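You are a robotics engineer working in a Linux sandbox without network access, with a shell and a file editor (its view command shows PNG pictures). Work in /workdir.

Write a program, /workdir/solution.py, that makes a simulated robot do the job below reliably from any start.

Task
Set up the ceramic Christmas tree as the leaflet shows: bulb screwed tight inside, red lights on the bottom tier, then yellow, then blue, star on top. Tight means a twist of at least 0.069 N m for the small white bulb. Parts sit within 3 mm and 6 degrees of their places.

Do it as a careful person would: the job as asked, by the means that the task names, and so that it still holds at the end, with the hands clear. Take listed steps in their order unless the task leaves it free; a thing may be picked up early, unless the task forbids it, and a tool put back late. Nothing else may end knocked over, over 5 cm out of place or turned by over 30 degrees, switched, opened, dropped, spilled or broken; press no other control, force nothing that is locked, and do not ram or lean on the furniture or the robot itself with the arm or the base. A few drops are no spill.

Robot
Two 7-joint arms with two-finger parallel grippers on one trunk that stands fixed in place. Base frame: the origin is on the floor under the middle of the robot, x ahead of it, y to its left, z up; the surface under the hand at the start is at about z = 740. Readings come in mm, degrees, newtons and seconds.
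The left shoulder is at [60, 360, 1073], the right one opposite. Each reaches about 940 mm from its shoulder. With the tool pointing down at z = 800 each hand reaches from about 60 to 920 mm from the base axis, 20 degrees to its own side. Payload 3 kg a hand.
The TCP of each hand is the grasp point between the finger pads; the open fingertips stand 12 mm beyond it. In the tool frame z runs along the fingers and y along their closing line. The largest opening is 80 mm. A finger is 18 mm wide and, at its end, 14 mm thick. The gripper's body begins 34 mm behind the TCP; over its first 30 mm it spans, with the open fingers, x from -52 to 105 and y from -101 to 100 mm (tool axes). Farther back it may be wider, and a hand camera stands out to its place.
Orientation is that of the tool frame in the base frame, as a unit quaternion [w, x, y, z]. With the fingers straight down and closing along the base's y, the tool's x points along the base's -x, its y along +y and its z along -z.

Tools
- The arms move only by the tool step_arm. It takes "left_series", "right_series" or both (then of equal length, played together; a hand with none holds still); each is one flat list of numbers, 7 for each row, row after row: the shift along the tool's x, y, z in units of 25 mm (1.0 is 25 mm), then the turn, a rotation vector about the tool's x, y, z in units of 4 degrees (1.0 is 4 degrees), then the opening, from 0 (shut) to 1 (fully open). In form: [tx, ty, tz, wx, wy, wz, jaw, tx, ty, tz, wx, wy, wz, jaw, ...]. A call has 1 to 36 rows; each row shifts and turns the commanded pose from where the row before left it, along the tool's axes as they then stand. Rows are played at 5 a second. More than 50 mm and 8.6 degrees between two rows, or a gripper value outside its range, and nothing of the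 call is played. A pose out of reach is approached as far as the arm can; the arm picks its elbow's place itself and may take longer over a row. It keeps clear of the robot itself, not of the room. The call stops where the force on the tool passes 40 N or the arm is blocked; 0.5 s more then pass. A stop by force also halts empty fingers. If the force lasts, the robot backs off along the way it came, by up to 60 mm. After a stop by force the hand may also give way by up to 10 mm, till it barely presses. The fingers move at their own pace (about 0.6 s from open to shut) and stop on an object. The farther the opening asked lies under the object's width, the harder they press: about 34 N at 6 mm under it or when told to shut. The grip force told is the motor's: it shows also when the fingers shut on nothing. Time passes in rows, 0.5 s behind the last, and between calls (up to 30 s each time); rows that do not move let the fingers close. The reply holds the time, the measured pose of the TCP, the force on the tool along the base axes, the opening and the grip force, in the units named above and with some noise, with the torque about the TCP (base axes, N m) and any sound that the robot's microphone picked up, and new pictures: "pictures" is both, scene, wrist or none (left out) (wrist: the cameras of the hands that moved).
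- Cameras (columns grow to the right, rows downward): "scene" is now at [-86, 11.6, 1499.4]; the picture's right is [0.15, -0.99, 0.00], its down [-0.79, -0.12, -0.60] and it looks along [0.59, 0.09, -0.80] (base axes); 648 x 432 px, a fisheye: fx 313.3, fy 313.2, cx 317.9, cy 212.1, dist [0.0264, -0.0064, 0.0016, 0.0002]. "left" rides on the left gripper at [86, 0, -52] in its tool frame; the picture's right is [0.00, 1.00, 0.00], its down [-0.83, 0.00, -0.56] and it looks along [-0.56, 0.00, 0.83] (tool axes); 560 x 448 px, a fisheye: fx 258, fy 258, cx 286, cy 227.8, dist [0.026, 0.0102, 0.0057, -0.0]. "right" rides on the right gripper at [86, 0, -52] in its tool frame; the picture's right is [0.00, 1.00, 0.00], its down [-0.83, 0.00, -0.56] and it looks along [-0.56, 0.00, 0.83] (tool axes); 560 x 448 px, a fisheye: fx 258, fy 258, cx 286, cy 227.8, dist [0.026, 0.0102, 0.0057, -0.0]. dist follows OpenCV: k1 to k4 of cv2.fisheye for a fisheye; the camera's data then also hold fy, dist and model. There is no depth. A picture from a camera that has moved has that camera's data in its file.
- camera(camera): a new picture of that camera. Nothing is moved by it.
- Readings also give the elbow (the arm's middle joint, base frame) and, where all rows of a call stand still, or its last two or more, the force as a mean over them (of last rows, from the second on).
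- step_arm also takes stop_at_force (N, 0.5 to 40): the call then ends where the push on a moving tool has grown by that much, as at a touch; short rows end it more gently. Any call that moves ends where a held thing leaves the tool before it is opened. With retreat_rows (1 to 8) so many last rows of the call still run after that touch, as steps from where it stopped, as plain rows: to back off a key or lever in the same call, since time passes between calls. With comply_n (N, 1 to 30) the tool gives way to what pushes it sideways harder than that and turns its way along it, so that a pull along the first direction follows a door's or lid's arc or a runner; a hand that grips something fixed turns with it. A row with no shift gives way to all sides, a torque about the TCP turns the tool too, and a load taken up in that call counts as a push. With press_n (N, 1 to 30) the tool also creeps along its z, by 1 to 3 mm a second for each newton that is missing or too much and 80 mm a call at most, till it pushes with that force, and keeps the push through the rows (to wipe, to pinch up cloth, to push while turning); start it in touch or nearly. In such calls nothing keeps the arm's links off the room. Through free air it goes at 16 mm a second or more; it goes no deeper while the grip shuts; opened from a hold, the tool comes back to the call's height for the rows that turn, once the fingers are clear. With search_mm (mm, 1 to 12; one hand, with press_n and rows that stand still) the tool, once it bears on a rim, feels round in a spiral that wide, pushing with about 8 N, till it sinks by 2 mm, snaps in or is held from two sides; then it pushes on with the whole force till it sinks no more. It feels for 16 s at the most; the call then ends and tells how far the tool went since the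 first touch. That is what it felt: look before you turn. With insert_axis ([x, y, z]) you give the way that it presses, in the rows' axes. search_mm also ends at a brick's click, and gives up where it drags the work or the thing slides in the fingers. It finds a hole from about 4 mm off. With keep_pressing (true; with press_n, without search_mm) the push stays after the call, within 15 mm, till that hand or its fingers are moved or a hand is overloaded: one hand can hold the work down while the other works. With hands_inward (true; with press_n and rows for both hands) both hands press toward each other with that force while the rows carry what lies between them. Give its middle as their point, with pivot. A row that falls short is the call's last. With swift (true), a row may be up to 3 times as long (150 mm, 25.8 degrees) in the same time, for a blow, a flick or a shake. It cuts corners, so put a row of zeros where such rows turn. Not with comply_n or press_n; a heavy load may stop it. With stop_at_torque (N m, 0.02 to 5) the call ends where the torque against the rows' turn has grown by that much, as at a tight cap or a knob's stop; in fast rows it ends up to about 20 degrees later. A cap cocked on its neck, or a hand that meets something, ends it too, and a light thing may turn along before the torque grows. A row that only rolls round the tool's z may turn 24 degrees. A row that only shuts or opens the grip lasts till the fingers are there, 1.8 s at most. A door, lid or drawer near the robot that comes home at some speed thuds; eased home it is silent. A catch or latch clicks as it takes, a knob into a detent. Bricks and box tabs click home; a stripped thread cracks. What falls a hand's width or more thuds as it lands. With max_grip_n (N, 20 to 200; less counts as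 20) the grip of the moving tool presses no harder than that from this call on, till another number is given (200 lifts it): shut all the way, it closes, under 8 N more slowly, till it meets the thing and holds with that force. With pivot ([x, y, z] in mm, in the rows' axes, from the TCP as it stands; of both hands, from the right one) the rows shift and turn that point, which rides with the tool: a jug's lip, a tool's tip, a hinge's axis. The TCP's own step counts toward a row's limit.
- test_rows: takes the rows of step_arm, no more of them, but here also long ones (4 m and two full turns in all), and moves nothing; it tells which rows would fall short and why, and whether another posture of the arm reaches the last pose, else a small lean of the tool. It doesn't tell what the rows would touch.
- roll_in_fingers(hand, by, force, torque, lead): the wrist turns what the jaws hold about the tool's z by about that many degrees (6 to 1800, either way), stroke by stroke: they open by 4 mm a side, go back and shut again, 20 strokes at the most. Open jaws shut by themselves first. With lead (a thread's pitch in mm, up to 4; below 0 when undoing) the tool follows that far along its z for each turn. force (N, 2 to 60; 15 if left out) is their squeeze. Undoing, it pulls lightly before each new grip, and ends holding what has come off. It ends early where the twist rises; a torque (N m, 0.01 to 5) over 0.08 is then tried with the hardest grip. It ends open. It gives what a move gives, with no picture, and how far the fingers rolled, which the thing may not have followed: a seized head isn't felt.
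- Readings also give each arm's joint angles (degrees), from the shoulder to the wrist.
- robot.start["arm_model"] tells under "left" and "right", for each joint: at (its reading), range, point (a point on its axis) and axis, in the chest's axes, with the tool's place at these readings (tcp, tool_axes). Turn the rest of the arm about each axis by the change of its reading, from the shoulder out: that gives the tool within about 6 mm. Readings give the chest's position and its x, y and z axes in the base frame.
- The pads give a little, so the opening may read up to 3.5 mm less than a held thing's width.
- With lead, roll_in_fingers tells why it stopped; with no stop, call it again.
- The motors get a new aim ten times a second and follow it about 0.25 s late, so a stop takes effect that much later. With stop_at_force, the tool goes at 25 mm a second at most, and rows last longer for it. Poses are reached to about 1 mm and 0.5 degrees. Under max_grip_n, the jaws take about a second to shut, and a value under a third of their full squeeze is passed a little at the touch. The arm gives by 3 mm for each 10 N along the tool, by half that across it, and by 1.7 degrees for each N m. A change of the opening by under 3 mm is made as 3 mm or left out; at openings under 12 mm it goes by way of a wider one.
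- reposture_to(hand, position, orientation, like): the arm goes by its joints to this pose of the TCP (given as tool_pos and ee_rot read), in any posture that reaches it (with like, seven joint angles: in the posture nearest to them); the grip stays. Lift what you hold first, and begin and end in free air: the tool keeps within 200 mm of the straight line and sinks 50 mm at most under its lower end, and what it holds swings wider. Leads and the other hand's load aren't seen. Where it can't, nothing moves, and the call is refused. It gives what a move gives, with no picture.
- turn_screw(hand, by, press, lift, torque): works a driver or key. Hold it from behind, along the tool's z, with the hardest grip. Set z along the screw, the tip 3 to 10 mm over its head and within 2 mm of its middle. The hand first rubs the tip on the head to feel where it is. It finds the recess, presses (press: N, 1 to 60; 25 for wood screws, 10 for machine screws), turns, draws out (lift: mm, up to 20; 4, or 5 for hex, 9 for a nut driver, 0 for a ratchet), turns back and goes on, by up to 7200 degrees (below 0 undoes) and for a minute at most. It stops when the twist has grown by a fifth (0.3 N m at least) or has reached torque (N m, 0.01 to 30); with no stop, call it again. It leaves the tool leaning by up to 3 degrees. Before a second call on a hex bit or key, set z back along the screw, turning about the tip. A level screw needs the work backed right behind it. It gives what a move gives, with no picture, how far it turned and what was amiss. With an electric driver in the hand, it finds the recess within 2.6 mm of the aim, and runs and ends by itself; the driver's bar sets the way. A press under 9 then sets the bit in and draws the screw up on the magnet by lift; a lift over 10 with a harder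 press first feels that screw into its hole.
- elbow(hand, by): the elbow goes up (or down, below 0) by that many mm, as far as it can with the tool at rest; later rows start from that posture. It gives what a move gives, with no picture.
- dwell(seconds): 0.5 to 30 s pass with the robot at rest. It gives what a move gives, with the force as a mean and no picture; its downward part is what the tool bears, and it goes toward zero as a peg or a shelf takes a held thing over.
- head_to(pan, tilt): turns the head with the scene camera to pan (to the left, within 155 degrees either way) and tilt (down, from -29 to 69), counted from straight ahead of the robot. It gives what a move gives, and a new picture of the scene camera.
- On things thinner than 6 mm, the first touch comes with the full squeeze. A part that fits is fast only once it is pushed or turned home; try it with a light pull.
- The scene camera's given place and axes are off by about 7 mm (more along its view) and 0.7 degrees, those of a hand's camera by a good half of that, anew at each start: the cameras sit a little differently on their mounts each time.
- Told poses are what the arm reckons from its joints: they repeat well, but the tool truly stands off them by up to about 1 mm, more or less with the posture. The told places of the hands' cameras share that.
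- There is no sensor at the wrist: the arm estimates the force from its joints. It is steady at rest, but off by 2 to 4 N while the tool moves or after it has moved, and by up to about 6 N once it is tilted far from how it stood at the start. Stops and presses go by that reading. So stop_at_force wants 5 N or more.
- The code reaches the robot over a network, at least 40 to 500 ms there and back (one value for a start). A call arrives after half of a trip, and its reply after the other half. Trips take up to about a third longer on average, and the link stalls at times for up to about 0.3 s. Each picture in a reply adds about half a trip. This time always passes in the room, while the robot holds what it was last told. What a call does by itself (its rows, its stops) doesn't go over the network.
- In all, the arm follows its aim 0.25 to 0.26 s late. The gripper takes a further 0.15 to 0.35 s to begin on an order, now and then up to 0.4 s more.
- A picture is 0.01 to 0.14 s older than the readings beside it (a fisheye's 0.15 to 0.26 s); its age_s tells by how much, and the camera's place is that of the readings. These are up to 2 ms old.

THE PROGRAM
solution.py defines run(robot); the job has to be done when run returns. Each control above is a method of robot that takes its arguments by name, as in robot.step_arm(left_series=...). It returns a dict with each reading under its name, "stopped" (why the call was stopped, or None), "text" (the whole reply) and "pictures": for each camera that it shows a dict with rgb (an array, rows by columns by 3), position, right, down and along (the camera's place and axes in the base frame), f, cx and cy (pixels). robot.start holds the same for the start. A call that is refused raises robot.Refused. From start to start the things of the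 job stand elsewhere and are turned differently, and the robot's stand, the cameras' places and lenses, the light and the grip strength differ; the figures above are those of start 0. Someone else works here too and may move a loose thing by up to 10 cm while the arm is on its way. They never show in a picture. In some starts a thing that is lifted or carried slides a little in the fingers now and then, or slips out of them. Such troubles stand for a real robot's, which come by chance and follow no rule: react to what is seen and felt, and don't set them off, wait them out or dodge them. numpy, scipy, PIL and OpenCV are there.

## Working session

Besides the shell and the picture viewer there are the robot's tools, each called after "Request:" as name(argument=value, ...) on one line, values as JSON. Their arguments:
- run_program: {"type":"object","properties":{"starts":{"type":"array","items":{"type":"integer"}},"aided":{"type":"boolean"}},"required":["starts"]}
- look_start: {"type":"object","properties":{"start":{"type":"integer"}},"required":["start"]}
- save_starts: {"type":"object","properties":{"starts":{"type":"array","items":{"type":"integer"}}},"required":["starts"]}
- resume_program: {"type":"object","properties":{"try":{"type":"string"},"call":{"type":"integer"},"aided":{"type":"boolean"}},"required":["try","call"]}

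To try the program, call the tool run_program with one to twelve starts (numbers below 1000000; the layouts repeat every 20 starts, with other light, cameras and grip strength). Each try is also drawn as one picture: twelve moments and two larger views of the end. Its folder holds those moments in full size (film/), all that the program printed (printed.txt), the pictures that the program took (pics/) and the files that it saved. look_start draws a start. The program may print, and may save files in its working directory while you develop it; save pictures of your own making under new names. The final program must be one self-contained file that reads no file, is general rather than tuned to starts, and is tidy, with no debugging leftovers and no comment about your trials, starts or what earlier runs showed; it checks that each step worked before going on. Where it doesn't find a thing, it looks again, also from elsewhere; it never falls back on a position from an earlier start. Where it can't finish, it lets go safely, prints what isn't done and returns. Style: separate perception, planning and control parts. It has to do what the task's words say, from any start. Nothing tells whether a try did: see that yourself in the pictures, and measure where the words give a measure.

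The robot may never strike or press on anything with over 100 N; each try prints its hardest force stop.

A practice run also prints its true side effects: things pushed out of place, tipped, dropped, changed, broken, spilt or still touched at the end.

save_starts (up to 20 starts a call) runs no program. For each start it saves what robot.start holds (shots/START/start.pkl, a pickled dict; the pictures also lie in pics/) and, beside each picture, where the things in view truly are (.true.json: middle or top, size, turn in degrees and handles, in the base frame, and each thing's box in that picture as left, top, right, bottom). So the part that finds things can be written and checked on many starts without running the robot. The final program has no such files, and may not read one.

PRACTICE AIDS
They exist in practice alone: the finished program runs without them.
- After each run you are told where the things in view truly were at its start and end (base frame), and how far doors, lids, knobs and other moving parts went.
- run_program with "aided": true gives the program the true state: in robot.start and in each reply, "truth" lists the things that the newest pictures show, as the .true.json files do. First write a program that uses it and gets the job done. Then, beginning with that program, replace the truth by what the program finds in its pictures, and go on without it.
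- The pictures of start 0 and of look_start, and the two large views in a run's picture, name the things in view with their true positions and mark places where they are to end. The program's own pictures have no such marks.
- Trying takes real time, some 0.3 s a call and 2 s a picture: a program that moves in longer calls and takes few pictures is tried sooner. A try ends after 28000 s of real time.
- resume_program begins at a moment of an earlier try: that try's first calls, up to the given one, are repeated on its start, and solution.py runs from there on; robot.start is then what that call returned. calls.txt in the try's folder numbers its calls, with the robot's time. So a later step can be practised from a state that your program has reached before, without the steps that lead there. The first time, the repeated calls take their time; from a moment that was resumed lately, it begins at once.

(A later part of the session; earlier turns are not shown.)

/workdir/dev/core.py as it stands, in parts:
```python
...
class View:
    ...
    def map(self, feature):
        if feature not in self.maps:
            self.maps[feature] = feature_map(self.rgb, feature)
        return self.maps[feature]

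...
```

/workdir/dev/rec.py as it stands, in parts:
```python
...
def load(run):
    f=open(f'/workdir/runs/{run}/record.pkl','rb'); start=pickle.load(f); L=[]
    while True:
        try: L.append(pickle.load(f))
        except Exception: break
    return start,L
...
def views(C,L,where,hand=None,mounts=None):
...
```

```bash
cd /workdir/dev/src; cat 40_planning.py 42_grips.py
```

```text
# ======================================================================================
# Planning: postures, clearances, paths and grips
# ======================================================================================

SIDES = {"left": 1, "right": -1}
OTHER_SIDE = {"left": "right", "right": "left"}


class Arm:
    """The kinematics of one arm, for many postures at once."""

    NEUTRAL = np.array([10, 10, 5, 110, 0, 70, -45.0])
    PULL = np.array([120, 120, 90, 200, 110, 200, 300.0])
    COMFORT = np.array([(-120, 120), (-70, 70), (-120, 120), (50, 150), (-120, 120), (30, 150),
                        (-185, 95.0)])
    SEEDS = np.array([NEUTRAL, (50, 30, -40, 100, 50, 70, 0), (-30, 30, 50, 100, -50, 70, 0)])
    RADII = np.array([55, 55, 60, 55, 55, 80, 80, 80, 90, 80.0])

    def __init__(self, start, side):
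        model = start["arm_model"][side]
        chest = Pose(start["chest position"], np.transpose(start["chest axes"]))
        self.zero = np.array(model["at"], float)
        self.limits = np.array(model["range"], float) + (6, -6)
        self.limits[3, 0], self.limits[5, 0] = 25, 12    # neither stretched nor a straight wrist
        self.points = chest.apply(model["point"])
        self.axes = unit(np.array(model["axis"]) @ chest.R.T)
        self.cross = np.array([np.cross(np.eye(3), axis) for axis in self.axes])
        self.tool = chest @ Pose(model["tcp"],
                                 Rotation.from_matrix(np.transpose(model["tool_axes"])).as_matrix())
        self.rest = self.solve(np.array([(330, SIDES[side] * 520, 1150)]), DOWN[None])[0][0]

    def chain(self, q):
        """The tool's places and orientations, and the joints' points and axes."""
        a = np.radians(q - self.zero)[..., None, None]
        turns = np.eye(3) + np.sin(a) * self.cross + (1 - np.cos(a)) * (self.cross @ self.cross)
        R, shift = np.tile(np.eye(3), (len(q), 1, 1)), np.zeros((len(q), 3))
        points, axes = np.empty((len(q), 7, 3)), np.empty((len(q), 7, 3))
        for i in range(7):
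            points[:, i], axes[:, i] = R @ self.points[i] + shift, R @ self.axes[i]
            R = R @ turns[:, i]
            shift = points[:, i] - R @ self.points[i]
        return R @ self.tool.p + shift, R @ self.tool.R, points, axes

    def pose(self, q):
        p, R, _, _ = self.chain(q[None])
        return Pose(p[0], R[0])

    def balls(self, q):
        """The middles of balls that cover the wrist, the forearm and the upper arm."""
        p, R, points, axes = self.chain(q)
        shoulder, elbow, wrist = points[:, 1], points[:, 3], points[:, 5]
        return np.stack([p - 180 * R[..., 2], p - 230 * R[..., 2], wrist,
                         wrist - 55 * axes[:, 5], wrist + 55 * axes[:, 5],
                         *[wrist + t * (elbow - wrist) for t in (0.3, 0.5, 0.75, 1)],
                         (shoulder + elbow) / 2], 1)

    def strain(self, q):
        """How awkward the postures are, and the slope of that."""
        over = (q - np.clip(q, *self.COMFORT.T)) / 15
        off = (q - self.NEUTRAL) / self.PULL
        return (over ** 2 + off ** 2).sum(1), 2 * over / 15 + 2 * off / self.PULL

    def settle(self, p, R, q, steps, easing):
        """Moves postures onto the poses; gives them with their strain, infinite if they fail."""
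        q, middle = q.copy(), self.limits[6].mean()
        for step in range(steps + 1):
            at, facing, points, axes = self.chain(q)
            error = np.hstack([(p - at) / 300,
                               Rotation.from_matrix(R @ facing.swapaxes(1, 2)).as_rotvec()])
            if step == steps:
                break
            J = np.concatenate([np.cross(axes, at[:, None] - points) / 300, axes], 2)
            ease = np.clip(-self.strain(q)[1] * easing * (step < steps - 4), -0.15, 0.15)
            rest = error - np.einsum("nij,ni->nj", J, ease)
            weights = np.linalg.solve(J.swapaxes(1, 2) @ J + 0.002 * np.eye(6), rest[..., None])
            change = ease + (J @ weights)[..., 0]
            q += np.degrees(change / np.maximum(1, np.abs(change).max(1, keepdims=True) / 0.5))
            q[:, 6] = (q[:, 6] - middle + 180) % 360 - 180 + middle
            q[:, :6] = np.clip(q[:, :6], *self.limits[:6].T)
        reached = (np.abs(error).max(1) < 0.003) & (np.abs(q[:, 6] - middle)
                                                    < self.limits[6, 1] - middle)
        return q, np.where(reached, self.strain(q)[0], np.inf)

    def solve(self, p, R):
        """The least awkward posture for each pose."""
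        count, seeds = len(p), len(self.SEEDS)
        q, strain = self.settle(np.repeat(p, seeds, 0), np.repeat(R, seeds, 0),
                                np.tile(self.SEEDS, (count, 1)), 30, 3.0)
        best = np.arange(count) * seeds + strain.reshape(count, seeds).argmin(1)
        return q[best], strain[best]


class Space:
    """The room as one hand finds it: obstacles, its opening, and what it carries."""

    BODY = np.vstack([block.surface(14) for block in HAND_BLOCKS])
    BODY_MARGIN, ARM_MARGIN, FAR = 4, 8, 30

    def __init__(self, arm, things, opening, load=None):
        self.arm, self.things = arm, things
        blocks = finger_blocks(opening)
        fingers = [b.surface(4) for b in blocks[:2]] + [b.surface(8) for b in blocks[2:]]
        near = np.vstack(fingers + ([load.points()] if load else []))
        self.cloud = np.vstack([near, self.BODY])
        self.margins = np.r_[np.zeros(len(near)), np.full(len(self.BODY), self.BODY_MARGIN)]

    def gaps(self, points, margins):
        """For each set of points, its least gap to the obstacles and that to the floors."""
        flat, margins = points.reshape(-1, 3), np.tile(margins, len(points))
        reach = margins.max() + self.FAR
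        gaps = np.full((2, len(flat)), float(self.FAR))
        low, high = flat.min(0) - reach, flat.max(0) + reach
        for thing in self.things:
            corners = thing.points()
            first, last = corners.min(0), corners.max(0)
            if (first > high).any() or (last < low).any():
                continue
            near = np.flatnonzero(flat[:, 2] < last[2] + reach)
            for i in (0, 1):
                near = near[(flat[near, i] > first[i] - reach) & (flat[near, i] < last[i] + reach)]
            if len(near):
                row = gaps[int(thing.floor)]
                row[near] = np.minimum(row[near], thing.distance(flat[near]) - margins[near])
        return gaps.reshape(2, len(points), -1).min(2)

    def hand_gaps(self, p, R):
        return self.gaps(self.cloud @ R.swapaxes(1, 2) + p[:, None], self.margins)

    def arm_gap(self, q):
        return self.gaps(self.arm.balls(q), self.arm.RADII + self.ARM_MARGIN).min(0)

    def posture_gap(self, q):
        return np.minimum(self.hand_gaps(*self.arm.chain(q)[:2]).min(0), self.arm_gap(q))

    def rate(self, routes, least=1.0, ample=6.0):
        """Rates routes, which are lists of tool poses of one length, passed in straight lines.

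        Gives a score for each (minus infinity if it can't be done) and its first posture.
        """
        p = np.array([[pose.p for pose in route] for route in routes])
        R = np.array([[pose.R for pose in route] for route in routes])
        gap, strain = np.full(len(routes), float(ample)), np.zeros(len(routes))
        q = np.zeros((len(routes), 7))
        for k in reversed(range(p.shape[1])):
            live = np.flatnonzero(gap >= least)
            if len(live):
                to_things, to_floors = self.hand_gaps(p[live, k], R[live, k])
                gap[live] = np.minimum(gap[live], np.where(to_floors > 0.3, to_things, -np.inf))
        live = np.flatnonzero(gap >= least)
        for k in reversed(range(p.shape[1])):
            if not len(live):
                break
            if k == p.shape[1] - 1:
                found, cost = self.arm.solve(p[live, k], R[live, k])
            else:
                found, cost = self.arm.settle(p[live, k], R[live, k], q[live], 8, 0.0)
                cost[np.abs(found - q[live]).max(1) > 100] = np.inf
            cost[self.arm_gap(found) < 0] = np.inf
            q[live], strain[live] = found, np.maximum(strain[live], cost)
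            live = live[np.isfinite(cost)]
        return np.where(gap >= least, gap - ample - strain, -np.inf), q

    def transit(self, start, goal):
        """Postures that lead from one to the other by straight moves of the joints."""
        wanted = min(20, *self.posture_gap(np.array([start, goal]))) - 2

        def clear(*postures):
            return all(self.posture_gap(np.linspace(a, b, 2 + int(np.abs(b - a).max() / 3))).min()
                       >= wanted for a, b in zip(postures, postures[1:]))

        def raised(q, height):
            pose = self.arm.pose(q)
            p = np.array([[*pose.p[:2], max(height, pose.p[2] + 10)]])
            return self.arm.settle(p, pose.R[None], q[None], 12, 0.0)[0][0]

        if clear(start, goal):
            return [goal]
        lowest = min(self.arm.pose(q).p[2] for q in (start, goal))
        heights = lowest + np.array([50, 100, 170, 250, 330])
        for height in heights:
            first, last = raised(start, height), raised(goal, height)
            for way in ([first], [last], [first, last]):
                if clear(start, *way, goal):
                    return [*way, goal]
        random = np.random.default_rng(0)
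        for _ in range(150):
            first, last = (raised(q, random.choice(heights)) for q in (start, goal))
            between = np.clip((first + last) / 2 + random.normal(0, 25, 7), *self.arm.limits.T)
            if clear(first, between, last) and clear(start, first) and clear(last, goal):
                return [first, between, last, goal]
        raise Setback("there is no free way for the arm")


def arm_as_things(arm, q, pose, opening):
    """An arm with its hand, as obstacles for the other one."""
    return [Thing("arm", Balls(arm.balls(q[None])[0], arm.RADII), Pose()),
            *hand_as_things(pose, opening)]


# ---- Grips, and the choice of hand, grip and place

class Grip:
    """A way to hold a thing: its pose in the tool frame and its width between the pads.

    The pads meet its axis at the height, that depth beyond the TCP. With a positive slant its
    lower end turns toward the hand's camera.
    """

    def __init__(self, width, height, depth, slant=0, roll=0, swing=0):
        R = turn(Z, swing) @ turn(Y, slant) @ DOWN @ turn(Z, roll)
        self.pose = Pose(depth * Z - height * R[:, 2], R)
        self.width, self.height, self.opening = width, height, width + 9

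    def centred(self, hold):
        """The thing's pose in the tool frame, once the pads have closed on it."""
        contact = hold.apply(self.height * Z)
        axis = unit(hold.axis * (1, 0, 1)) if abs(hold.axis[1]) < 0.5 else hold.axis
        return adjusted(hold, np.r_[-contact[1] * Y, np.degrees(np.cross(hold.axis, axis))], contact)


def lying_grip(name, slant, height, width=None, **more):
    """A grip on a lying part, as deep as the floor lets the fingers' corners go."""
    lean, radius = np.radians(abs(abs(slant) - 90)), LYING_HEIGHTS[name]
    depth = FINGERTIP - (min(radius - 0.8, 7) - 9 * np.sin(lean)) / np.cos(lean)
    return Grip(width or 2 * radius, height, depth, slant, **more)


# Grips with which a part can be put in its place, and further ones that only serve to move it.
GRIPS = {"bulb": [lying_grip("bulb", slant, 27) for slant in (-70, -80, -90)]
         + [Grip(21, 27, 7, slant) for slant in (50, 30, 0, -45)],
         "star": [Grip(10, 33, 4, slant) for slant in (30, 15, 0, -30)]
         + [lying_grip("star", slant, 22, 25, roll=90) for slant in (-90, -80)]}
SPARE_GRIPS = {"bulb": [lying_grip("bulb", side * slant, 27) for slant in (90, 70, 110, 125)
                        for side in (1, -1)] + [lying_grip("bulb", 90, 24, 47, swing=90)],
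               "star": [lying_grip("star", slant, 24, 25, roll=90) for slant in (80, 115, -115)]}
for colour in COLOURS:
    GRIPS[colour] = ([Grip(11.6, 20, 8, slant) for slant in (30, 20, 10, 0)]
                     + [lying_grip(colour, slant, 20) for slant in (-70, -80, -90)]
                     + [Grip(11.6, 20, 8, -45)])
    SPARE_GRIPS[colour] = ([lying_grip(colour, slant, 20 + (abs(slant) - 90) / 9)
                            for slant in (80, 70, 55, 100, 110, 120, -100, -110, -120, -130, -138)]
                           + [Grip(11.6, 20, 8, -25), lying_grip(colour, 90, 17, 34, swing=90)])
CARRYING_GRIPS = {"tree": Grip(35, 156, 0), "base": Grip(58, 39, 8)}
SCREWING_GRIP = Grip(21, 32, 0)

# A way for a hand: to which goal, at what roll about the goal's axis, and through which poses.
# The last of them is the tool's pose at the goal; the posture is that for the first.
Way = collections.namedtuple("Way", "goal roll route score side posture", defaults=[None] * 3)


def back(tool, distance, up=0):
    """The tool drawn back along its fingers, and raised."""
    return tool.stepped(-distance * Z).moved(up * Z)


def pick_route(tool):
    return [back(tool, *step) for step in
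            ((110, 0), (40, 0), (20, 0), (10, 0), (0, 50), (0, 25), (0, 10), (0, 0))]


def put_route(tool):
    return [back(tool, *step) for step in
            ((50, 80), (35, 35), (15, 22), (0, 14), (35, 0), (15, 0), (0, 0))]


def carry_route(tool, target, height):
    """From one pose to the other, at that height of the TCP."""
    first, last = (Pose((*pose.p[:2], height), R) for pose, R in
                   ((tool, straightened(tool).R), (target, target.R)))
    shift, rotation = first.step_to(last)
    return [first.stepped(shift * k / 4, rotation * k / 4) for k in range(5)] + [target]


def straightened(pose):
    """The pose, turned so that its axis is plumb."""
    plumb = Z * np.sign(pose.axis[2])
    return Pose(pose.p, turn(np.degrees(np.cross(pose.axis, plumb))) @ pose.R)


def tool_for(goal, roll, hold):
    """The tool's pose when what it holds is at the goal, rolled about its own axis."""
    return goal.stepped(rotation=roll * Z) @ hold.inverse()


def best_of(ways):
    return max(filter(None, ways), key=lambda way: way.score, default=None)


class Planner:
    """Chooses among the ways to take and to place things, with the other arm at rest."""

    AMPLE = -1.5        # the score of a way that needs no bettering
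    ROLLS = range(0, 360, 15)

    def __init__(self, arms, scene, ignored=()):
        self.arms, self.scene, self.ignored = arms, scene, ignored

    def choose(self, side, ways, opening, without=(), least=1.5, costs=0):
        """The best of the ways that keep the least gap to all things, or None."""
        if not ways:
            return None
        other = self.arms[OTHER_SIDE[side]]
        resting = arm_as_things(other, other.rest, other.pose(other.rest), FULLY_OPEN)
        space = Space(self.arms[side], self.scene.things([*without, *self.ignored]) + resting,
                      opening)
        scores, postures = space.rate([way.route for way in ways], least)
        scores -= np.add(costs, [10 * abs(way.route[-1].R[2, 1]) for way in ways])
        k = scores.argmax()
        if np.isfinite(scores[k]):
            return ways[k]._replace(score=scores[k], side=side, posture=postures[k])
        return None

    def pick(self, side, part, grip, least=1.5, near=None):
        """The best way to grip the part from above; with near, only ways close to that pose."""
        if part.name == "star":
            frame, rolls = part.pose, (0, 180)
        else:
            frame, rolls = Pose.along(part.pose.p, part.pose.axis), self.ROLLS
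        tools = {roll: tool_for(frame, roll, grip.pose) for roll in rolls}
        ways = [Way(part, roll, pick_route(tool)) for roll, tool in tools.items()
                if tool.axis[2] < -0.65 and not (near and np.linalg.norm(near.step_to(tool)[1]) > 25)]
        return self.choose(side, ways, grip.opening, [part], least)

    def picks(self, part, grips):
        """All ways to take the part, each with its grip."""
        for grip, side in itertools.product(grips, self.arms):
            if pick := self.pick(side, part, grip):
                yield pick, grip

    def put(self, side, name, grip, hold=None, least=1.5):
        """The best way to set a small part into a place that is meant for it."""
        ways = [Way(key, roll, put_route(tool_for(place, roll, hold or grip.pose)))
                for key, place in self.scene.places(name).items()
                for roll in ((0, 180) if name == "star" else self.ROLLS)]
        return self.choose(side, ways, grip.opening, least=least)

    def direct_pick(self, part):
        """The best way to take the part so that it can be put in its place, with its grip."""
        best, grips = (-np.inf, None), GRIPS[part.name]
        for pick, grip in self.picks(part, grips):
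            if put := self.put(pick.side, part.name, grip):
                score = pick.score + put.score - grips.index(grip) / 3
                if score > best[0]:
                    best = (score, (pick, grip))
                if score > 2 * self.AMPLE:
                    break
        return best[1]

    def any_pick(self, part):
        """The best way to take the part at all, with its grip."""
        return max(self.picks(part, GRIPS[part.name] + SPARE_GRIPS[part.name]),
                   key=lambda pair: pair[0].score, default=None)

    def obstacle_to(self, part):
        """A loose part or the tree that has to go before the part can be taken, or None."""
        near = [thing for thing in (*self.scene.loose, self.scene.tree)
                if thing is not part and thing.distance(part.middle) < 200]
        near.sort(key=lambda thing: (thing is self.scene.tree, thing.distance(part.middle)))
        for count, thing in enumerate(near, 1):
            if Planner(self.arms, self.scene, near[:count]).any_pick(part):
                return thing
        return None

    def tree_turn(self, part):
        """A pose for the tree, turned so that the part can be put in, or None."""
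        best = (-np.inf, None)
        for pick, grip in self.picks(part, GRIPS[part.name]):
            for angle in sorted(range(-165, 181, 15), key=abs)[1:]:
                pose = self.scene.tree.pose.stepped(rotation=angle * Z)
                put = Planner(self.arms, self.scene.with_tree_at(pose)).put(
                    pick.side, part.name, grip, least=2)
                if put and put.score - abs(angle) / 60 > best[0]:
                    best = (put.score - abs(angle) / 60, pose)
            if best[1]:
                break
        return best[1]

    def carry(self, thing, goals, lift):
        """The best way to carry the tree or the base, upright, to one of the poses."""
        grip, ways = CARRYING_GRIPS[thing.name], []
        for goal, roll in itertools.product(goals, self.ROLLS):
            tool, target = (tool_for(pose, roll, grip.pose) for pose in (thing.pose, goal))
            path = carry_route(tool, target, max(tool.p[2], target.p[2]) + lift)
            ways.append(Way(goal, roll, [back(tool, 110), tool, *path]))
        return best_of(self.choose(side, ways, grip.opening, [thing]) for side in self.arms)

    def free_spots(self, thing, radius, room):
        """Level spots on the tray and the table with that room round a thing, the nearest first."""
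        scene = self.scene
        local = grid(np.arange(radius - TABLE_FRONT, 131, 15), np.arange(-420, 421, 15), [0])
        beyond = (np.abs(local) - TRAY.high)[:, :2].max(1)
        local[:, 2] = -TRAY_HEIGHT * (beyond > 0)
        spots = scene.tray.pose.apply(local[(beyond < -min(radius, 50)) | (beyond > radius + 5)])
        spots = spots[spots[:, 0] > 320]
        for other, height in itertools.product(scene.things([thing]), (8, 25)):
            if not other.floor:
                spots = spots[other.distance(spots + height * Z) > radius + room]
        return spots[np.argsort(np.linalg.norm(spots - thing.pose.p, axis=1))]

    def aside(self, side, part, grip, hold):
        """A way to put a part down where either hand can take it again with the plainest grip.

        The part's pose tells where it is, and whether it is to stand or to lie.
        """
        scene, axis, lying = self.scene, part.pose.axis, part.pose.tilt > 45
        if lying:
            level = turn(Z, -heading_of(axis)) @ turn(unit(np.cross(Z, axis)), 90 - part.pose.tilt)
            resting = Pose((-BULK[part.name], 0, LYING_HEIGHTS[part.name]), level @ part.pose.R)
            headings = np.arange(-105, 106, 15)
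        else:
            resting, headings = Pose(R=straightened(part.pose).R), np.arange(0, 360, 30)
        spots = self.free_spots(part, 25, 20)
        for thing, room in ((scene.base, 170), (scene.tree, 130), (scene.leaflet, 130)):
            spots = spots[thing.distance(spots + 10 * Z) > room]
        best = (-1, None)
        for spot in spots[::max(1, len(spots) // 25)]:
            goals = [Pose(spot, turn(Z, heading)) @ resting for heading in headings]
            ways = [Way(goal, 0, pick_route(goal.moved(Z) @ hold.inverse())) for goal in goals]
            if way := self.choose(side, ways, grip.opening, costs=lying * abs(headings) / 60):
                moved = Thing(part.name, part.shape, way.goal)
                grip_then = next(self.picks(moved, GRIPS[part.name]), (None, grip))[1]
                hands = sum(pick.score > -4 for pick, _ in self.picks(moved, [grip_then]))
                best = max(best, (hands, way), key=lambda pair: pair[0])
                if hands == 2:
                    break
        return best[1]

    def tree_aside(self, part):
        """The best way to set the tree down far from the part and clear of the base."""
        tree = self.scene.tree
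        spots = [spot for spot in self.free_spots(tree, 90, 12)
                 if flat_distance(spot, part.middle) > 280
                 and flat_distance(spot, self.scene.base.pose.p) > 200]
        goals = [Pose(spot, straightened(tree.pose).R) for spot in spots[:60:6]]
        return next(filter(None, (self.carry(tree, [goal], 90) for goal in goals)), None)

    def steadier_base(self):
        """A pose near by where the base stands more surely on the tray or off it, or None."""
        scene, base = self.scene, self.scene.base
        shifts = grid(*[np.arange(-40, 41, 5)] * 2, [0])
        shifts = shifts[np.argsort(np.linalg.norm(shifts, axis=1))]
        spots = base.pose.p + shifts[np.linalg.norm(shifts, axis=1) <= 40]
        beyond = (np.abs(scene.tray.pose.local(spots)) - TRAY.high)[:, :2].max(1)
        support = np.where(beyond > 65, 40, np.minimum(-beyond, 40))
        if support[0] > 30:
            return None
        for other in scene.things([base]):
            if not other.floor:
                support[other.distance(np.c_[spots[:, :2], np.full(len(spots), scene.height + 18)])
                        < 68] = -100
        best = spots[support.argmax()]
        if support.max() < max(support[0] + 10, 8):
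            return None
        return Pose((*best[:2], scene.floor_under(best)), straightened(base.pose).R)

    def parts_in_the_way(self):
        """The loose parts that would be out of reach with the tree on its base."""
        future = self.scene.with_tree_at(self.scene.tree_place())
        future.filled = set(range(len(HOLES) - 1))
        planner = Planner(self.arms, future)
        return [part for part in self.scene.loose
                if future.tree.distance(part.points()).min() < 8
                or not any(planner.picks(part, GRIPS[part.name] + SPARE_GRIPS[part.name]))]
```

```bash
cd /workdir/dev/src; cat 50_control.py 55_skills.py 60_job.py
```

```text
# ======================================================================================
# Control
# ======================================================================================

class Link:
    """Calls the robot and keeps its newest readings."""

    def __init__(self, robot):
        self.robot, self.readings = robot, dict(robot.start)

    def call(self, tool, **arguments):
        try:
            reply = getattr(self.robot, tool)(**arguments)
        except self.robot.Refused as refusal:
            raise Setback(f"{tool} was refused: {refusal}") from None
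        self.readings.update(reply)
        return reply


class Hand:
    """One arm with its gripper and its camera."""

    ROWS_PER_CALL = 36
    LONGEST_SWING = 50      # of any joint but the last, in one change of posture

    def __init__(self, link, side):
        self.link, self.side = link, side
        self.arm = Arm(link.robot.start, side)
        self.mount = CAMERA_MOUNT
        self.opening = FULLY_OPEN
        self.load = self.grip = None    # the thing it holds, and how
        self.hold = None                # that thing's pose in the tool frame

    def reading(self, name):
        return np.array(self.link.readings[f"{self.side}_{name}"], float)

    @property
    def pose(self):
        w, x, y, z = self.reading("ee_rot")
        return Pose(self.reading("tool_pos"), Rotation.from_quat([x, y, z, w]).as_matrix())

    @property
    def posture(self):
        return self.reading("joint angles")

    @property
    def width(self):
        return float(self.reading("grip_width"))

    def carried(self):
        """What it holds, in the tool frame."""
        return self.load and Thing(self.load.name, self.load.shape, self.hold)

    def call(self, tool, **arguments):
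        reply = self.link.call(tool, **arguments)
        if self.load and self.width < 2:
            name, self.load = self.load.name, None
            raise Setback(f"the {name} part slipped out of the fingers")
        return reply

    def play(self, steps, pictures="none", **options):
        """Plays steps (shift, rotation); gives the last reply."""
        rows = [[*shift / 25, *rotation / 4, self.opening / FULLY_OPEN]
                for shift, rotation in steps]
        for first in range(0, len(rows), self.ROWS_PER_CALL):
            batch = rows[first:first + self.ROWS_PER_CALL]
            reply = self.call(
                "step_arm", **{f"{self.side}_series": np.ravel(batch).tolist()}, **options,
                pictures=pictures if first + len(batch) == len(rows) else "none")
            if reply["stopped"]:
                break
        return reply

    def steps_through(self, poses, step, turn_step):
        path = [self.pose]
        for pose in poses:
            path += path[-1].path_to(pose, step, turn_step)
        return [a.step_to(b) for a, b in zip(path, path[1:])]

    def pause(self, rows):
        return [(np.zeros(3), np.zeros(3))] * rows

    def move(self, *poses, step=25, turn_step=8, settle=0, **options):
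        """Goes through the poses in straight lines."""
        reply = self.play(self.steps_through(poses, step, turn_step) + self.pause(settle), **options)
        if reply["stopped"]:
            raise Setback(f"the {self.side} hand was stopped: {reply['stopped']}")
        return reply

    def feel(self, *poses, force=7, step=5):
        """Goes slowly through the poses till it meets something; tells how far it fell short."""
        self.play(self.steps_through(poses, step, 4), stop_at_force=force)
        return np.linalg.norm(poses[-1].p - self.pose.p)

    def follow(self, postures):
        """Goes by the joints through the postures."""
        for goal in postures:
            start = self.posture
            count = 1 + int(np.abs(goal - start)[:6].max() / self.LONGEST_SWING)
            for q in np.linspace(start, goal, count + 1)[1:]:
                pose = self.arm.pose(q)
                x, y, z, w = Rotation.from_matrix(pose.R).as_quat().tolist()
                reply = self.call("reposture_to", hand=self.side, position=pose.p.tolist(),
                                  orientation=[w, x, y, z], like=q.tolist())
                if reply["stopped"] or np.linalg.norm(self.pose.p - pose.p) > 10:
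                    raise Setback(f"the {self.side} arm didn't arrive: {reply['stopped']}")

    def set_opening(self, opening, **options):
        self.opening = opening
        self.play(self.pause(1), **options)

    def grasp(self, thing, grip, force):
        """Shuts the fingers on the thing, and checks that they have it."""
        self.set_opening(0, max_grip_n=force)
        if not -4.5 < self.width - grip.width < 3:
            raise Setback(f"the fingers didn't get hold of the {thing.name} part")
        self.load, self.grip = thing, grip
        self.hold = grip.centred(self.pose.inverse() @ thing.pose)

    def release(self):
        self.load = None
        self.set_opening(self.grip.opening)

    def twist(self, torque, pitch):
        """Screws in what is between the fingers; tells whether the torque was reached."""
        reply = self.call("roll_in_fingers", hand=self.side, by=1800, force=15, torque=torque,
                          lead=pitch)
        self.opening = self.width
        return "rose to the torque" in reply["text"]

    def look(self, *poses, **options):
        """Goes through the poses, comes to rest and takes a picture."""
        reply = self.move(*poses, settle=2, pictures="wrist", **options)
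        return View(reply["pictures"][self.side], self.pose, self.mount, self.width)


class Crew:
    """The two hands at work in the scene; only one of them is away from its rest at a time."""

    GENTLE, FIRM = 20, 200      # limits of the grip force
    UNSEEN = Thing("anything", TABLE, Pose((0, 0, TABLE_HEIGHT + 235)))
    SURVEY = [(400, 380, 0, 72), (610, 380, 0, 78), (610, 120, 0, 78), (400, 120, 0, 72)]
    FURTHER = [(500, 540, -30, 80), (720, 250, 0, 90), (670, 0, -45, 85), (450, 250, -60, 90)]

    def __init__(self, robot):
        link = Link(robot)
        self.hands = {side: Hand(link, side) for side in SIDES}
        self.arms = {side: hand.arm for side, hand in self.hands.items()}
        self.scene = None
        self.random = np.random.default_rng(0)

    @property
    def planner(self):
        return Planner(self.arms, self.scene)

    def other(self, hand):
        return self.hands[OTHER_SIDE[hand.side]]

    # ---- Getting about

    def space(self, hand, keep_high=False):
        other = self.other(hand)
        things = arm_as_things(other.arm, other.posture, other.pose, other.width)
        things += self.scene.things([hand.load]) if self.scene else []
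        things += [self.UNSEEN] if keep_high or not self.scene else []
        return Space(hand.arm, things, hand.width, hand.carried())

    def travel(self, hand, posture, keep_high=False):
        if np.abs(hand.posture - posture).max() > 1:
            hand.follow(self.space(hand, keep_high).transit(hand.posture, posture))

    def reach(self, hand, pose, keep_high=False):
        """Goes to the pose, if that can be done; tells whether it could."""
        scores, postures = self.space(hand, keep_high).rate([[pose]])
        if np.isfinite(scores[0]):
            self.travel(hand, postures[0], keep_high)
        return np.isfinite(scores[0])

    def park(self, hand):
        self.travel(hand, hand.arm.rest)

    def begin(self, way, opening=None):
        """Brings a hand to the beginning of the way, and gives that hand."""
        hand = self.hands[way.side]
        self.park(self.other(hand))
        if opening:
            hand.set_opening(opening)
        self.travel(hand, way.posture)
        return hand

    def withdraw(self):
        """Takes the hands out of tight places, and to their rests."""
        for hand in self.hands.values():
            if self.space(hand).posture_gap(hand.posture[None])[0] < 15:
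                if hand.load:
                    hand.feel(hand.pose.moved(40 * Z), force=12)
                else:
                    hand.set_opening(min(hand.width + 6, FULLY_OPEN))
                    hand.feel(back(hand.pose, 50), force=12)
        for hand in sorted(self.hands.values(), key=lambda hand: -hand.pose.p[2]):
            self.park(hand)

    # ---- Looking round

    def look_from(self, hand, x, y, heading, elevation):
        """Brings the camera high over the table; y and heading count toward the hand's side."""
        sign = SIDES[hand.side]
        R = pointing(sign * heading, 55.7 - elevation) @ CAMERA_MOUNT.R
        camera = Pose((x, sign * y, TABLE_HEIGHT + 395), R)
        return self.reach(hand, camera @ CAMERA_MOUNT.inverse(), keep_high=True)

    def prepare(self):
        """Clears the view and finds how the cameras sit on the hands."""
        for hand in self.hands.values():
            hand.move(Pose((*hand.pose.p[:2], TABLE_HEIGHT + 380), hand.pose.R))
        for hand in self.hands.values():
            self.park(hand)
        for hand in self.hands.values():
            for y in (200, 330, 80):
                self.look_from(hand, 340, y, 0, 115)
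                views = []
                for opening in (20, 50, 80):
                    hand.set_opening(opening)
                    views.append(hand.look())
                mount, quality = fit_mount(views)
                if quality > 0.6:
                    hand.mount = mount
                    break
            self.park(hand)

    def views_from(self, stations, scatter):
        views = []
        for hand in self.hands.values():
            if not hand.load:
                hand.set_opening(FULLY_OPEN)
            for station in stations:
                if self.look_from(hand, *station + scatter * self.random.uniform(-1, 1, 4)
                                  * (40, 40, 30, 5)):
                    views.append(hand.look())
            self.park(hand)
        return views

    def survey(self):
        """Finds all things anew; looks from further places while any of them is missing."""
        views, trouble = [], None
        for stations, scatter in ((self.SURVEY, 0), (self.FURTHER, 0), (self.SURVEY, 1)):
            views += self.views_from(stations, scatter)
            try:
                self.scene = self.scene or Scene(views)
                self.scene.update(views, [hand.load for hand in self.hands.values() if hand.load])
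                trouble = None
                if self.scene.complete():
                    break
            except Setback as setback:
                trouble = setback
        if trouble:
            raise trouble

    # ---- Small parts

    def take(self, pick, grip):
        """Picks a part up; gives the hand, or None if a closer look calls for another plan."""
        hand, part = self.begin(pick, grip.opening), pick.goal
        far, near = pick.route[:2]
        views = [hand.look(far)]
        self.scene.confirm(part, views)
        views.append(hand.look(near))
        self.scene.refind(part, views)
        pick = self.planner.pick(hand.side, part, grip, least=0.3, near=pick.route[-1])
        if not pick:
            hand.move(far)
            return None
        tool = pick.route[-1]
        part.pose = tool @ grip.pose
        hand.move(back(tool, 30))
        if hand.feel(tool) > 3:
            raise Setback(f"the fingers met something at the {part.name} part")
        self.scene.refine(part, views + [hand.look()])
        hand.grasp(part, grip, self.GENTLE)
        self.scene.loose.remove(part)
        hand.move(tool.moved(20 * Z), step=6)
        hand.move(tool.moved(50 * Z))
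        return hand

    def measure_hold(self, hand):
        """Shows the held part to the other hand's camera, to learn how it sits in the fingers."""
        observer, sign = self.other(hand), SIDES[hand.side]
        for place in ((400, 0, TABLE_HEIGHT + 320), (360, 0, TABLE_HEIGHT + 380)):
            shown = Pose(place, turn(X, -45 * sign) @ DOWN)
            if self.reach(hand, shown):
                break
        else:
            raise Setback("there is no room to inspect the part")
        watching = Pose(place, turn(X, 45 * sign) @ pointing(90 * sign)).stepped((25, 0, -65))
        holders = {}
        for pose in (shown, shown.stepped(rotation=180 * Z)):
            if self.reach(hand, pose) and self.reach(observer, watching):
                own, view = hand.look(), observer.look()
                view.screens += own.screens
                holders.update({own: own.tool, view: own.tool})
            self.travel(observer, observer.arm.rest)
        hand.hold = search_hold(holders, hand.load.name, hand.hold, hand.grip.height)

    def has_slid(self, hand, views):
        return not holds_still(views, hand.load.name, hand.hold, hand.grip.height)

    def insert(self, hand):
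        """Puts the held part into its place; tells whether there was a way to."""
        scene, part = self.scene, hand.load
        host = scene.base if part.name == "bulb" else scene.tree
        for attempt in range(4):
            put = self.planner.put(hand.side, part.name, hand.grip, hand.hold, least=0.3)
            if not put:
                return False
            self.begin(put)
            views = [hand.look(pose) for pose in put.route[:2]]
            scene.refind(host, views)
            if attempt > 0 or not self.has_slid(hand, views):
                tool = tool_for(scene.places(part.name)[put.goal], put.roll, hand.hold)
                far, near, _, above, *_ = route = put_route(tool)
                hand.move(*route[2:4], step=12)
                if hand.feel(tool, force=6, step=3) < 3 and not self.has_slid(hand, [hand.look()]):
                    hand.release()
                    hand.move(back(tool, 35), step=10)
                    scene.accept(part.name, put.goal, [hand.look(near), hand.look(far)])
                    return True
                hand.move(above, step=6)
                hand.move(near, far)
            self.measure_hold(hand)
        raise Setback(f"the {part.name} part doesn't go in")

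    def put_aside(self, hand):
        """Puts the held part down on a free spot."""
        part = hand.load
        way = self.planner.aside(hand.side, part, hand.grip, hand.hold)
        if not way:
            raise Setback(f"there is no room to put the {part.name} part down")
        self.begin(way)
        tool = way.route[-1]
        hand.move(tool.moved(50 * Z), tool.moved(12 * Z))
        hand.feel(tool.moved(-1.5 * Z), force=5, step=3)
        part.pose = way.goal
        hand.release()
        self.scene.loose.append(part)
        hand.move(way.route[2], step=8)
        self.scene.refind(part, [hand.look(pose) for pose in way.route[1::-1]])

    def screw_bulb(self):
        """Turns the bulb till it is tight, and feels whether it has gone all the way in."""
        scene, grip = self.scene, SCREWING_GRIP
        bulb = Thing("bulb", BULB, scene.places("bulb")[None])
        bare = copy.copy(scene)
        bare.bulb_in = False
        way = best_of(Planner(self.arms, bare).pick(side, bulb, grip) for side in self.arms)
        if not way:
            raise Setback("no hand reaches the bulb in its socket")
        hand = self.begin(way, grip.opening + 4)
        scene.refind(scene.base, [hand.look(pose) for pose in way.route[:2]])
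        tool = Pose(scene.base.pose.apply((BULB_ON_THREAD + grip.height) * Z), way.route[-1].R)
        hand.move(back(tool, 35))
        if hand.feel(tool) > 3:
            raise Setback("the fingers met something at the bulb")
        hand.set_opening(0, max_grip_n=self.GENTLE)
        if hand.width < grip.width - 5:
            scene.bulb_in = False
            raise Setback("the bulb is not in its socket")
        if not any(hand.twist(BULB_TORQUE, BULB_PITCH) for _ in range(4)):
            raise Setback("the bulb doesn't get tight")
        hand.move(back(tool, 40))
        hand.set_opening(0)
        top = scene.base.pose.p[2] + BULB_TIGHT + BULB.height
        hand.feel(Pose((*tool.p[:2], top + FINGERTIP - 6), tool.R), force=5, step=3)
        proud = hand.pose.p[2] - FINGERTIP - top
        hand.move(way.route[0])
        if abs(proud) > 4:
            raise Setback("the bulb has not gone all the way in")

    # ---- The tree and the base

    def carry(self, thing, way, lift, on_base=False):
        """Carries the tree or the base along the way; the base is looked at first if it is the goal."""
        scene, grip, goal = self.scene, CARRYING_GRIPS[thing.name], way.goal
        hand = self.begin(way, grip.opening + 4)
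        far, tool = way.route[:2]
        if on_base and not scene.tree_up:
            over = back(way.route[-1], 110)
            views = [hand.look(over), hand.look(over.stepped((40, 0, 30)))]
            scene.refind(scene.base, views)
            goal = Pose(scene.tree_place().p, goal.R)
        views = [hand.look(far)]
        scene.refind(thing, views)
        views.append(hand.look(back(tool_for(thing.pose, way.roll, grip.pose), 45)))
        scene.refind(thing, views)
        tool, origin = tool_for(thing.pose, way.roll, grip.pose), thing.pose
        hand.move(back(tool, 40))
        if hand.feel(tool) > 3:
            raise Setback(f"the fingers met something at the {thing.name}")
        hand.grasp(thing, grip, self.FIRM)
        try:
            self.set_down(hand, goal, lift)
        except Setback:
            if hand.load:
                self.set_down(hand, origin, lift, exact=False)
            raise

    def set_down(self, hand, goal, lift, exact=True):
        """Brings the held tree or base to the goal, lets go of it and checks where it stands."""
        thing = hand.load
        target = goal @ hand.hold.inverse()
        path = carry_route(hand.pose, target, max(hand.pose.p[2], target.p[2]) + lift)
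        hand.move(path[0], step=8)
        hand.move(*path[1:-1], step=14, turn_step=6)
        for _ in range(4):
            if thing.name == "tree":
                hand.hold = tree_in_hand(hand.look(), self.scene.filled, hand.hold)
            target = goal @ hand.hold.inverse()
            hand.move(target.moved(min(lift, 14) * Z), step=10)
            hand.feel(target.moved(-3 * Z), step=3)
            if hand.pose.p[2] < target.p[2] + 3 or not exact:
                break
            hand.move(target.moved(14 * Z), step=6)
        else:
            raise Setback(f"the {thing.name} doesn't go down into its place")
        thing.pose = hand.pose @ hand.hold
        hand.release()
        self.scene.refind(thing, [hand.look(back(target, distance), step=12) for distance in (45, 110)])


# ======================================================================================
# The job
# ======================================================================================

class Job:
    """Works through the leaflet, and decides each step from the state of the scene."""

    MOST_STEPS, MOST_SETBACKS = 90, 14

    def __init__(self, robot):
        self.crew = Crew(robot)
        self.base_checked = self.bulb_tight = False

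    def left_to_do(self):
        scene = self.crew.scene
        if not scene:
            return ["everything"]
        return (["bulb"] * (not self.bulb_tight) + ["tree"] * (not scene.tree_seated)
                + [name for name in (*COLOURS, "star") if scene.empty_holes(name)])

    def step(self):
        crew, scene, name = self.crew, self.crew.scene, self.left_to_do()[0]
        holder = next((hand for hand in crew.hands.values() if hand.load), None)
        if holder:
            if holder.load.name != name or not crew.insert(holder):
                crew.put_aside(holder)
        elif not self.base_checked:
            self.steady_base()
        elif name == "bulb" and scene.bulb_in:
            self.tighten_bulb()
        elif name == "tree":
            self.set_tree()
        else:
            self.fetch(name)

    def carry(self, thing, goals, lift, on_base=False):
        way = self.crew.planner.carry(thing, goals, lift)
        if not way:
            raise Setback(f"no hand can carry the {thing.name}")
        self.crew.carry(thing, way, lift, on_base)

    def steady_base(self):
        """A base that hangs over the tray's edge is shifted a little."""
        if goal := self.crew.planner.steadier_base():
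            self.carry(self.crew.scene.base, [goal], lift=12)
        self.base_checked = True

    def tighten_bulb(self):
        scene = self.crew.scene
        if flat_distance(scene.tree.pose.p, scene.base.pose.p) < 170:
            self.move_tree_from(scene.base)
        self.crew.screw_bulb()
        self.bulb_tight = True

    def move_tree_from(self, thing):
        way = self.crew.planner.tree_aside(thing)
        if not way:
            raise Setback("there is no room to set the tree aside")
        self.crew.carry(self.crew.scene.tree, way, lift=90)

    def move_aside(self, part, depth=2):
        """Moves a part to a spot where it is easy to take, or else what is in the way of that.

        Tells whether there was anything to do.
        """
        planner = self.crew.planner
        if found := planner.any_pick(part):
            if hand := self.crew.take(*found):
                self.crew.put_aside(hand)
            return True
        obstacle = planner.obstacle_to(part)
        if obstacle is self.crew.scene.tree:
            self.move_tree_from(part)
            return True
        return bool(obstacle and depth and self.move_aside(obstacle, depth - 1))

    def set_tree(self):
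        scene = self.crew.scene
        if any(self.move_aside(part) for part in self.crew.planner.parts_in_the_way()):
            return
        place = scene.tree_place()
        self.carry(scene.tree, [place.stepped(rotation=angle * Z) for angle in (0, -40, 40)],
                   lift=55, on_base=True)

    def fetch(self, name):
        """Picks up a part of that name, or else makes that possible."""
        scene, planner = self.crew.scene, self.crew.planner
        parts = sorted(scene.parts(name), key=lambda part: -part.pose.tilt)
        if not parts:
            raise Setback(f"no {name} part is in sight")
        for part in parts:
            if found := planner.direct_pick(part):
                return self.crew.take(*found)
        for part in parts if name != "bulb" else []:
            if pose := planner.tree_turn(part):
                return self.carry(scene.tree, [pose], lift=3, on_base=True)
        if not any(self.move_aside(part) for part in parts):
            raise Setback(f"no hand can take a {name} part")

    def run(self):
        """Steps on till a last survey finds all in place, or till it has tried long enough."""
        crew, setbacks, surveyed = self.crew, 0, False
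        crew.prepare()
        must_look = True
        for _ in range(self.MOST_STEPS):
            try:
                if must_look:
                    crew.withdraw()
                    crew.survey()
                    must_look, surveyed = False, True
                elif self.left_to_do():
                    surveyed = False
                    self.step()
                elif surveyed:
                    return
                else:
                    must_look = True
            except Setback as setback:
                print(f"Looking again: {setback}.")
                setbacks, must_look = setbacks + 1, True
                if setbacks > self.MOST_SETBACKS:
                    break
        self.give_up()

    def give_up(self):
        crew = self.crew
        try:
            for hand in crew.hands.values():
                if hand.load:
                    crew.put_aside(hand)
            crew.withdraw()
        except Setback as setback:
            print(f"Could not clear away: {setback}.")
        print("Not done:", ", ".join(self.left_to_do()) or "the last check")


def run(robot):
    Job(robot).run()
```

```bash
cd /workdir; ls runs/016_start20 runs/016_start20/* | head -40; head -40 runs/016_start20/log.txt; cat dev/shp0.py; cat dev/t_surv.py | head -60
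```

```text
runs/016_start20/calls.txt
runs/016_start20/film.png
runs/016_start20/log.txt
runs/016_start20/printed.txt
runs/016_start20/record.pkl
runs/016_start20/solution.py

runs/016_start20:
calls.txt
film
film.png
log.txt
pics
printed.txt
record.pkl
solution.py

runs/016_start20/film:
00_0s.png
01_36s.png
02_70s.png
03_130s.png
04_200s.png
05_289s.png
06_416s.png
07_582s.png
08_817s.png
09_955s.png
10_1132s.png
11_1300s.png

runs/016_start20/pics:
000_left.json
000_left.png
000_right.json
000_right.png
000_scene.json
000_scene.png
009_left.json
009_left.png
  11    18 mount (-1.08,-0.49,-5.18,-0.05,0.02,0.47) q0.95
  19    32 mount (-1.67,-1.33,-5.03,0.05,-0.20,-0.11) q0.99
  20    36 SURVEY
  44    75    tray (589.2,28.7,749.9) tree (492.2,220.8,748.8) base (551.1,-7.6,749.2) loose 14 filled 0
  44    75 TAKE bulb right g0 (674,196,760) t85 s-0.4
  48   111    confirm bulb d(0.1,-2.1,1.0) t86.8 q1.00 err(-0.9,-3.2,1.7) tt90
  49   112    refind bulb d(1.1,1.1,-1.2) t88.8 q0.73 err(0.2,-2.1,-0.3) tt90
  51   116    feel short (0.5,0.1,0.6) dF(-2.0,2.6,-1.9)
  52   117 !! the bulb part has moved q0.77
  54   121    feel short (0.0,0.4,-1.3) dF(-0.3,-0.3,-1.6)
  57   127 SURVEY
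  81   167    tray (589.2,28.7,749.9) tree (492.1,220.7,748.9) base (551.3,-7.7,749.0) loose 14 filled 0
  81   167 TAKE bulb right g0 (674,196,760) t85 s-0.4
  85   194    confirm bulb d(0.2,-2.3,0.9) t86.4 q0.98 err(-0.6,-3.5,1.5) tt90
  86   196    refind bulb d(0.8,0.8,-0.7) t88.3 q0.73 err(0.1,-2.6,0.0) tt90
  88   200    feel short (0.4,-0.1,-0.3) dF(-1.1,-1.0,2.8)
  89   201 !! the bulb part has moved q0.73
  91   205    feel short (0.1,0.2,-1.0) dF(1.5,2.6,-2.3)
  94   211 SURVEY
 118   253    tray (589.2,28.7,749.9) tree (492.0,220.3,748.3) base (551.1,-8.0,749.2) loose 14 filled 0
 118   253 TAKE bulb right g0 (674,196,760) t85 s-0.4
 122   282    confirm bulb d(-0.4,-1.5,0.7) t86.2 q0.96 err(-1.1,-3.0,1.4) tt90
 123   284    refind bulb d(0.4,0.4,0.0) t88.4 q0.73 err(-0.8,-2.5,0.5) tt90
 125   287    feel short (-0.2,-0.7,-0.3) dF(-1.6,-3.6,-2.9)
 126   288 !! the bulb part has moved q0.75
 128   292    feel short (0.4,0.7,-0.0) dF(0.4,1.4,1.8)
 131   298 SURVEY
 155   335    tray (589.2,28.7,749.9) tree (492.1,220.7,748.4) base (551.1,-7.7,749.1) loose 14 filled 0
 155   335 TAKE bulb right g0 (674,196,760) t86 s-0.4
 159   362    confirm bulb d(-0.1,-2.8,0.6) t86.9 q0.98 err(-1.1,-3.8,1.3) tt90
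 160   364    refind bulb d(0.1,0.2,0.3) t88.2 q0.69 err(-1.2,-3.5,1.1) tt90
 162   367    feel short (-0.3,-0.4,-0.9) dF(0.1,1.3,1.3)
 163   368 !! the bulb part has moved q0.70
 165   372    feel short (0.1,-0.1,-0.7) dF(1.0,-0.2,-3.0)
 168   379 SURVEY
 192   418    tray (589.2,28.7,749.9) tree (492.1,220.4,748.6) base (551.0,-8.1,749.1) loose 14 filled 0
 192   418 TAKE bulb right g0 (674,196,760) t85 s-0.4
 196   445    confirm bulb d(0.4,-1.8,1.0) t87.0 q1.00 err(-0.9,-3.2,0.9) tt90
 197   447    refind bulb d(0.4,0.2,-0.0) t88.3 q0.70 err(-0.6,-3.0,0.3) tt90
 199   450    feel short (0.2,0.2,-0.7) dF(-1.1,1.6,0.5)
from t_surv import *
BA=pickle.load(open('ba2.pkl','rb'))
def old(run,st,tag=None):
    out=[]
    for p in pickle.load(open(f'/workdir/runs/{run}/shots.pkl','rb')):
        if p['cam']=='scene' or (tag is not None and p['tag']!=tag): continue
        h=p['cam']; d=BA[st,h][0]; v=View(p,toolpose(C,p['state'],h),CAMERA_MOUNT.stepped(d[:3],d[3:]),p['state'][h+'_grip_width']); v.tag=p['tag']; v.side=h; out.append(v)
    return out
def crops(V,things,size=60,out=420,n=4,f='a.png'):
    I=[]
    for v,t in zip(V,things if isinstance(things,list) else [things]*len(V)):
        c=v.project(t.middle); half=size*258/np.linalg.norm(v.camera.p-t.middle); k=out/2/half
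        A=np.array([[k,0,out/2-k*c[0]],[0,k,out/2-k*c[1]]]); im=cv2.warpAffine(v.rgb,A,(out,out),flags=cv2.INTER_CUBIC)
        P=v.project(t.pose.apply(HOLES)) if t.name=='holes' else np.vstack([v.project(p) for _,p,_ in edges_of(t.name)(v,t.pose)])
        for u in P@A[:,:2].T+A[:,2]: cv2.circle(im,tuple(np.int32(np.round(u))),1,(255,0,255) if t.name!='red' else (0,255,255),-1)
        I.append(im[::-1,::-1])
    while len(I)%n: I.append(I[0]*0)
    cv2.imwrite(f,np.vstack([np.hstack(I[k:k+n]) for k in range(0,len(I),n)])[...,::-1])
if __name__=='__main__':
    V=old('013_start0',0); print([(v.tag,v.side[0]) for v in V])
    V=[v for v in V if v.tag=='base']+old('006_start0',0)[5:6]
    t=Thing('base',BASE,Pose((552,-7,749))); t.pose,q=fit_thing(V[:-1],t,(2,2,.01,.01,.01,.01)); print(t.pose.p,q)
    crops(V,t,75,540,3)
from rec import *; import core as C,time
from core import *
def draw(V,things,f='a.png',sel=None,scale=1):
    I=[]
    for v in V if sel is None else [V[k] for k in sel]:
        im=cv2.resize(v.rgb,None,fx=scale,fy=scale,interpolation=cv2.INTER_CUBIC).copy()
        for t in things:
            if t.name=='tree': P=v.project(t.pose.apply(HOLES))
            else: P=np.vstack([v.project(p) for _,p,_ in edges_of(t.name)(v,t.pose)])
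            for u in (P+.5)*scale-.5: cv2.circle(im,tuple(np.int32(np.round(u))),1,(255,0,255),-1)
        I.append(im[::-1,::-1])
    n=3 if len(I)>4 else 2
    while len(I)%n: I.append(I[0]*0)
    cv2.imwrite(f,np.vstack([np.hstack(I[k:k+n]) for k in range(0,len(I),n)])[...,::-1])
if __name__=='__main__':
  for run in sys.argv[1:] or RUNS:
    st,L=load(run); T=truth(stnum(run)%20); V=views(C,L,'survey',None,mounts_of(C,run)); t0=time.time()
    g=lambda n:[t for t in T if short(t['name'])==n][0]
    star=g('star'); tt=Pose((*star['centre'][:2],752),turn(Z,star['yaw']+90))@Pose((-50,360,-3))
    tray=find_tray(V); table=tray.pose.p[2]-9; out=[tray]
    s='%s tray %s %.1f'%(run[-2:],(tray.pose.p-tt.p).round(1),heading_of(tray.pose.R[:,0])-star['yaw']-90)
    try:
        leaf=find_leaflet(V,table); out+=[leaf]; s+=' leaf %s %.0f'%(leaf.pose.p.round(),heading_of(leaf.pose.R[:,0]))
        tree=find_tree(V,table,(),[leaf]); out+=[tree]; s+=' tree %s %.1f t%.1f'%((tree.pose.p-[*g('tree')['centre'][:2],749]).round(1),heading_of(tree.pose.R[:,0])-g('tree')['yaw'],tree.pose.tilt)
        base=find_base(V,table,[leaf,tree]); out+=[base]; s+=' base %s t%.1f'%((base.middle-g('base')['centre']).round(1),base.pose.tilt)
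    except Setback as e: s+=' !! '+str(e)
    print(s,'%.0fs'%(time.time()-t0),flush=True)
    if len(sys.argv)>1: draw(V,out,sel=[1,2,3,6],scale=1.5)
```

```bash
cd /workdir/dev; cat > e1.py <<'EOF'
from shp0 import *
I=[]
for run in ('016_start20','016_start21'):
    st,L=load(run)
    V=views(C,L[:53],'take')
    for v in V:
        print(run,v.call,v.side)
        m=lambda f:np.uint8(np.clip(v.map(f),0,1)*255)[...,None].repeat(3,2)
        I.append(np.hstack([v.rgb,m('white'),m('tan')])[::-1,::-1])
im=np.vstack(I); cv2.imwrite('a.png',cv2.resize(im,None,fx=.7,fy=.7,interpolation=cv2.INTER_AREA)[...,::-1])
EOF
python3 e1.py
```

```text
016_start20 48 right
016_start20 49 right
016_start20 52 right
016_start21 48 left
016_start21 49 left
016_start21 52 left
```

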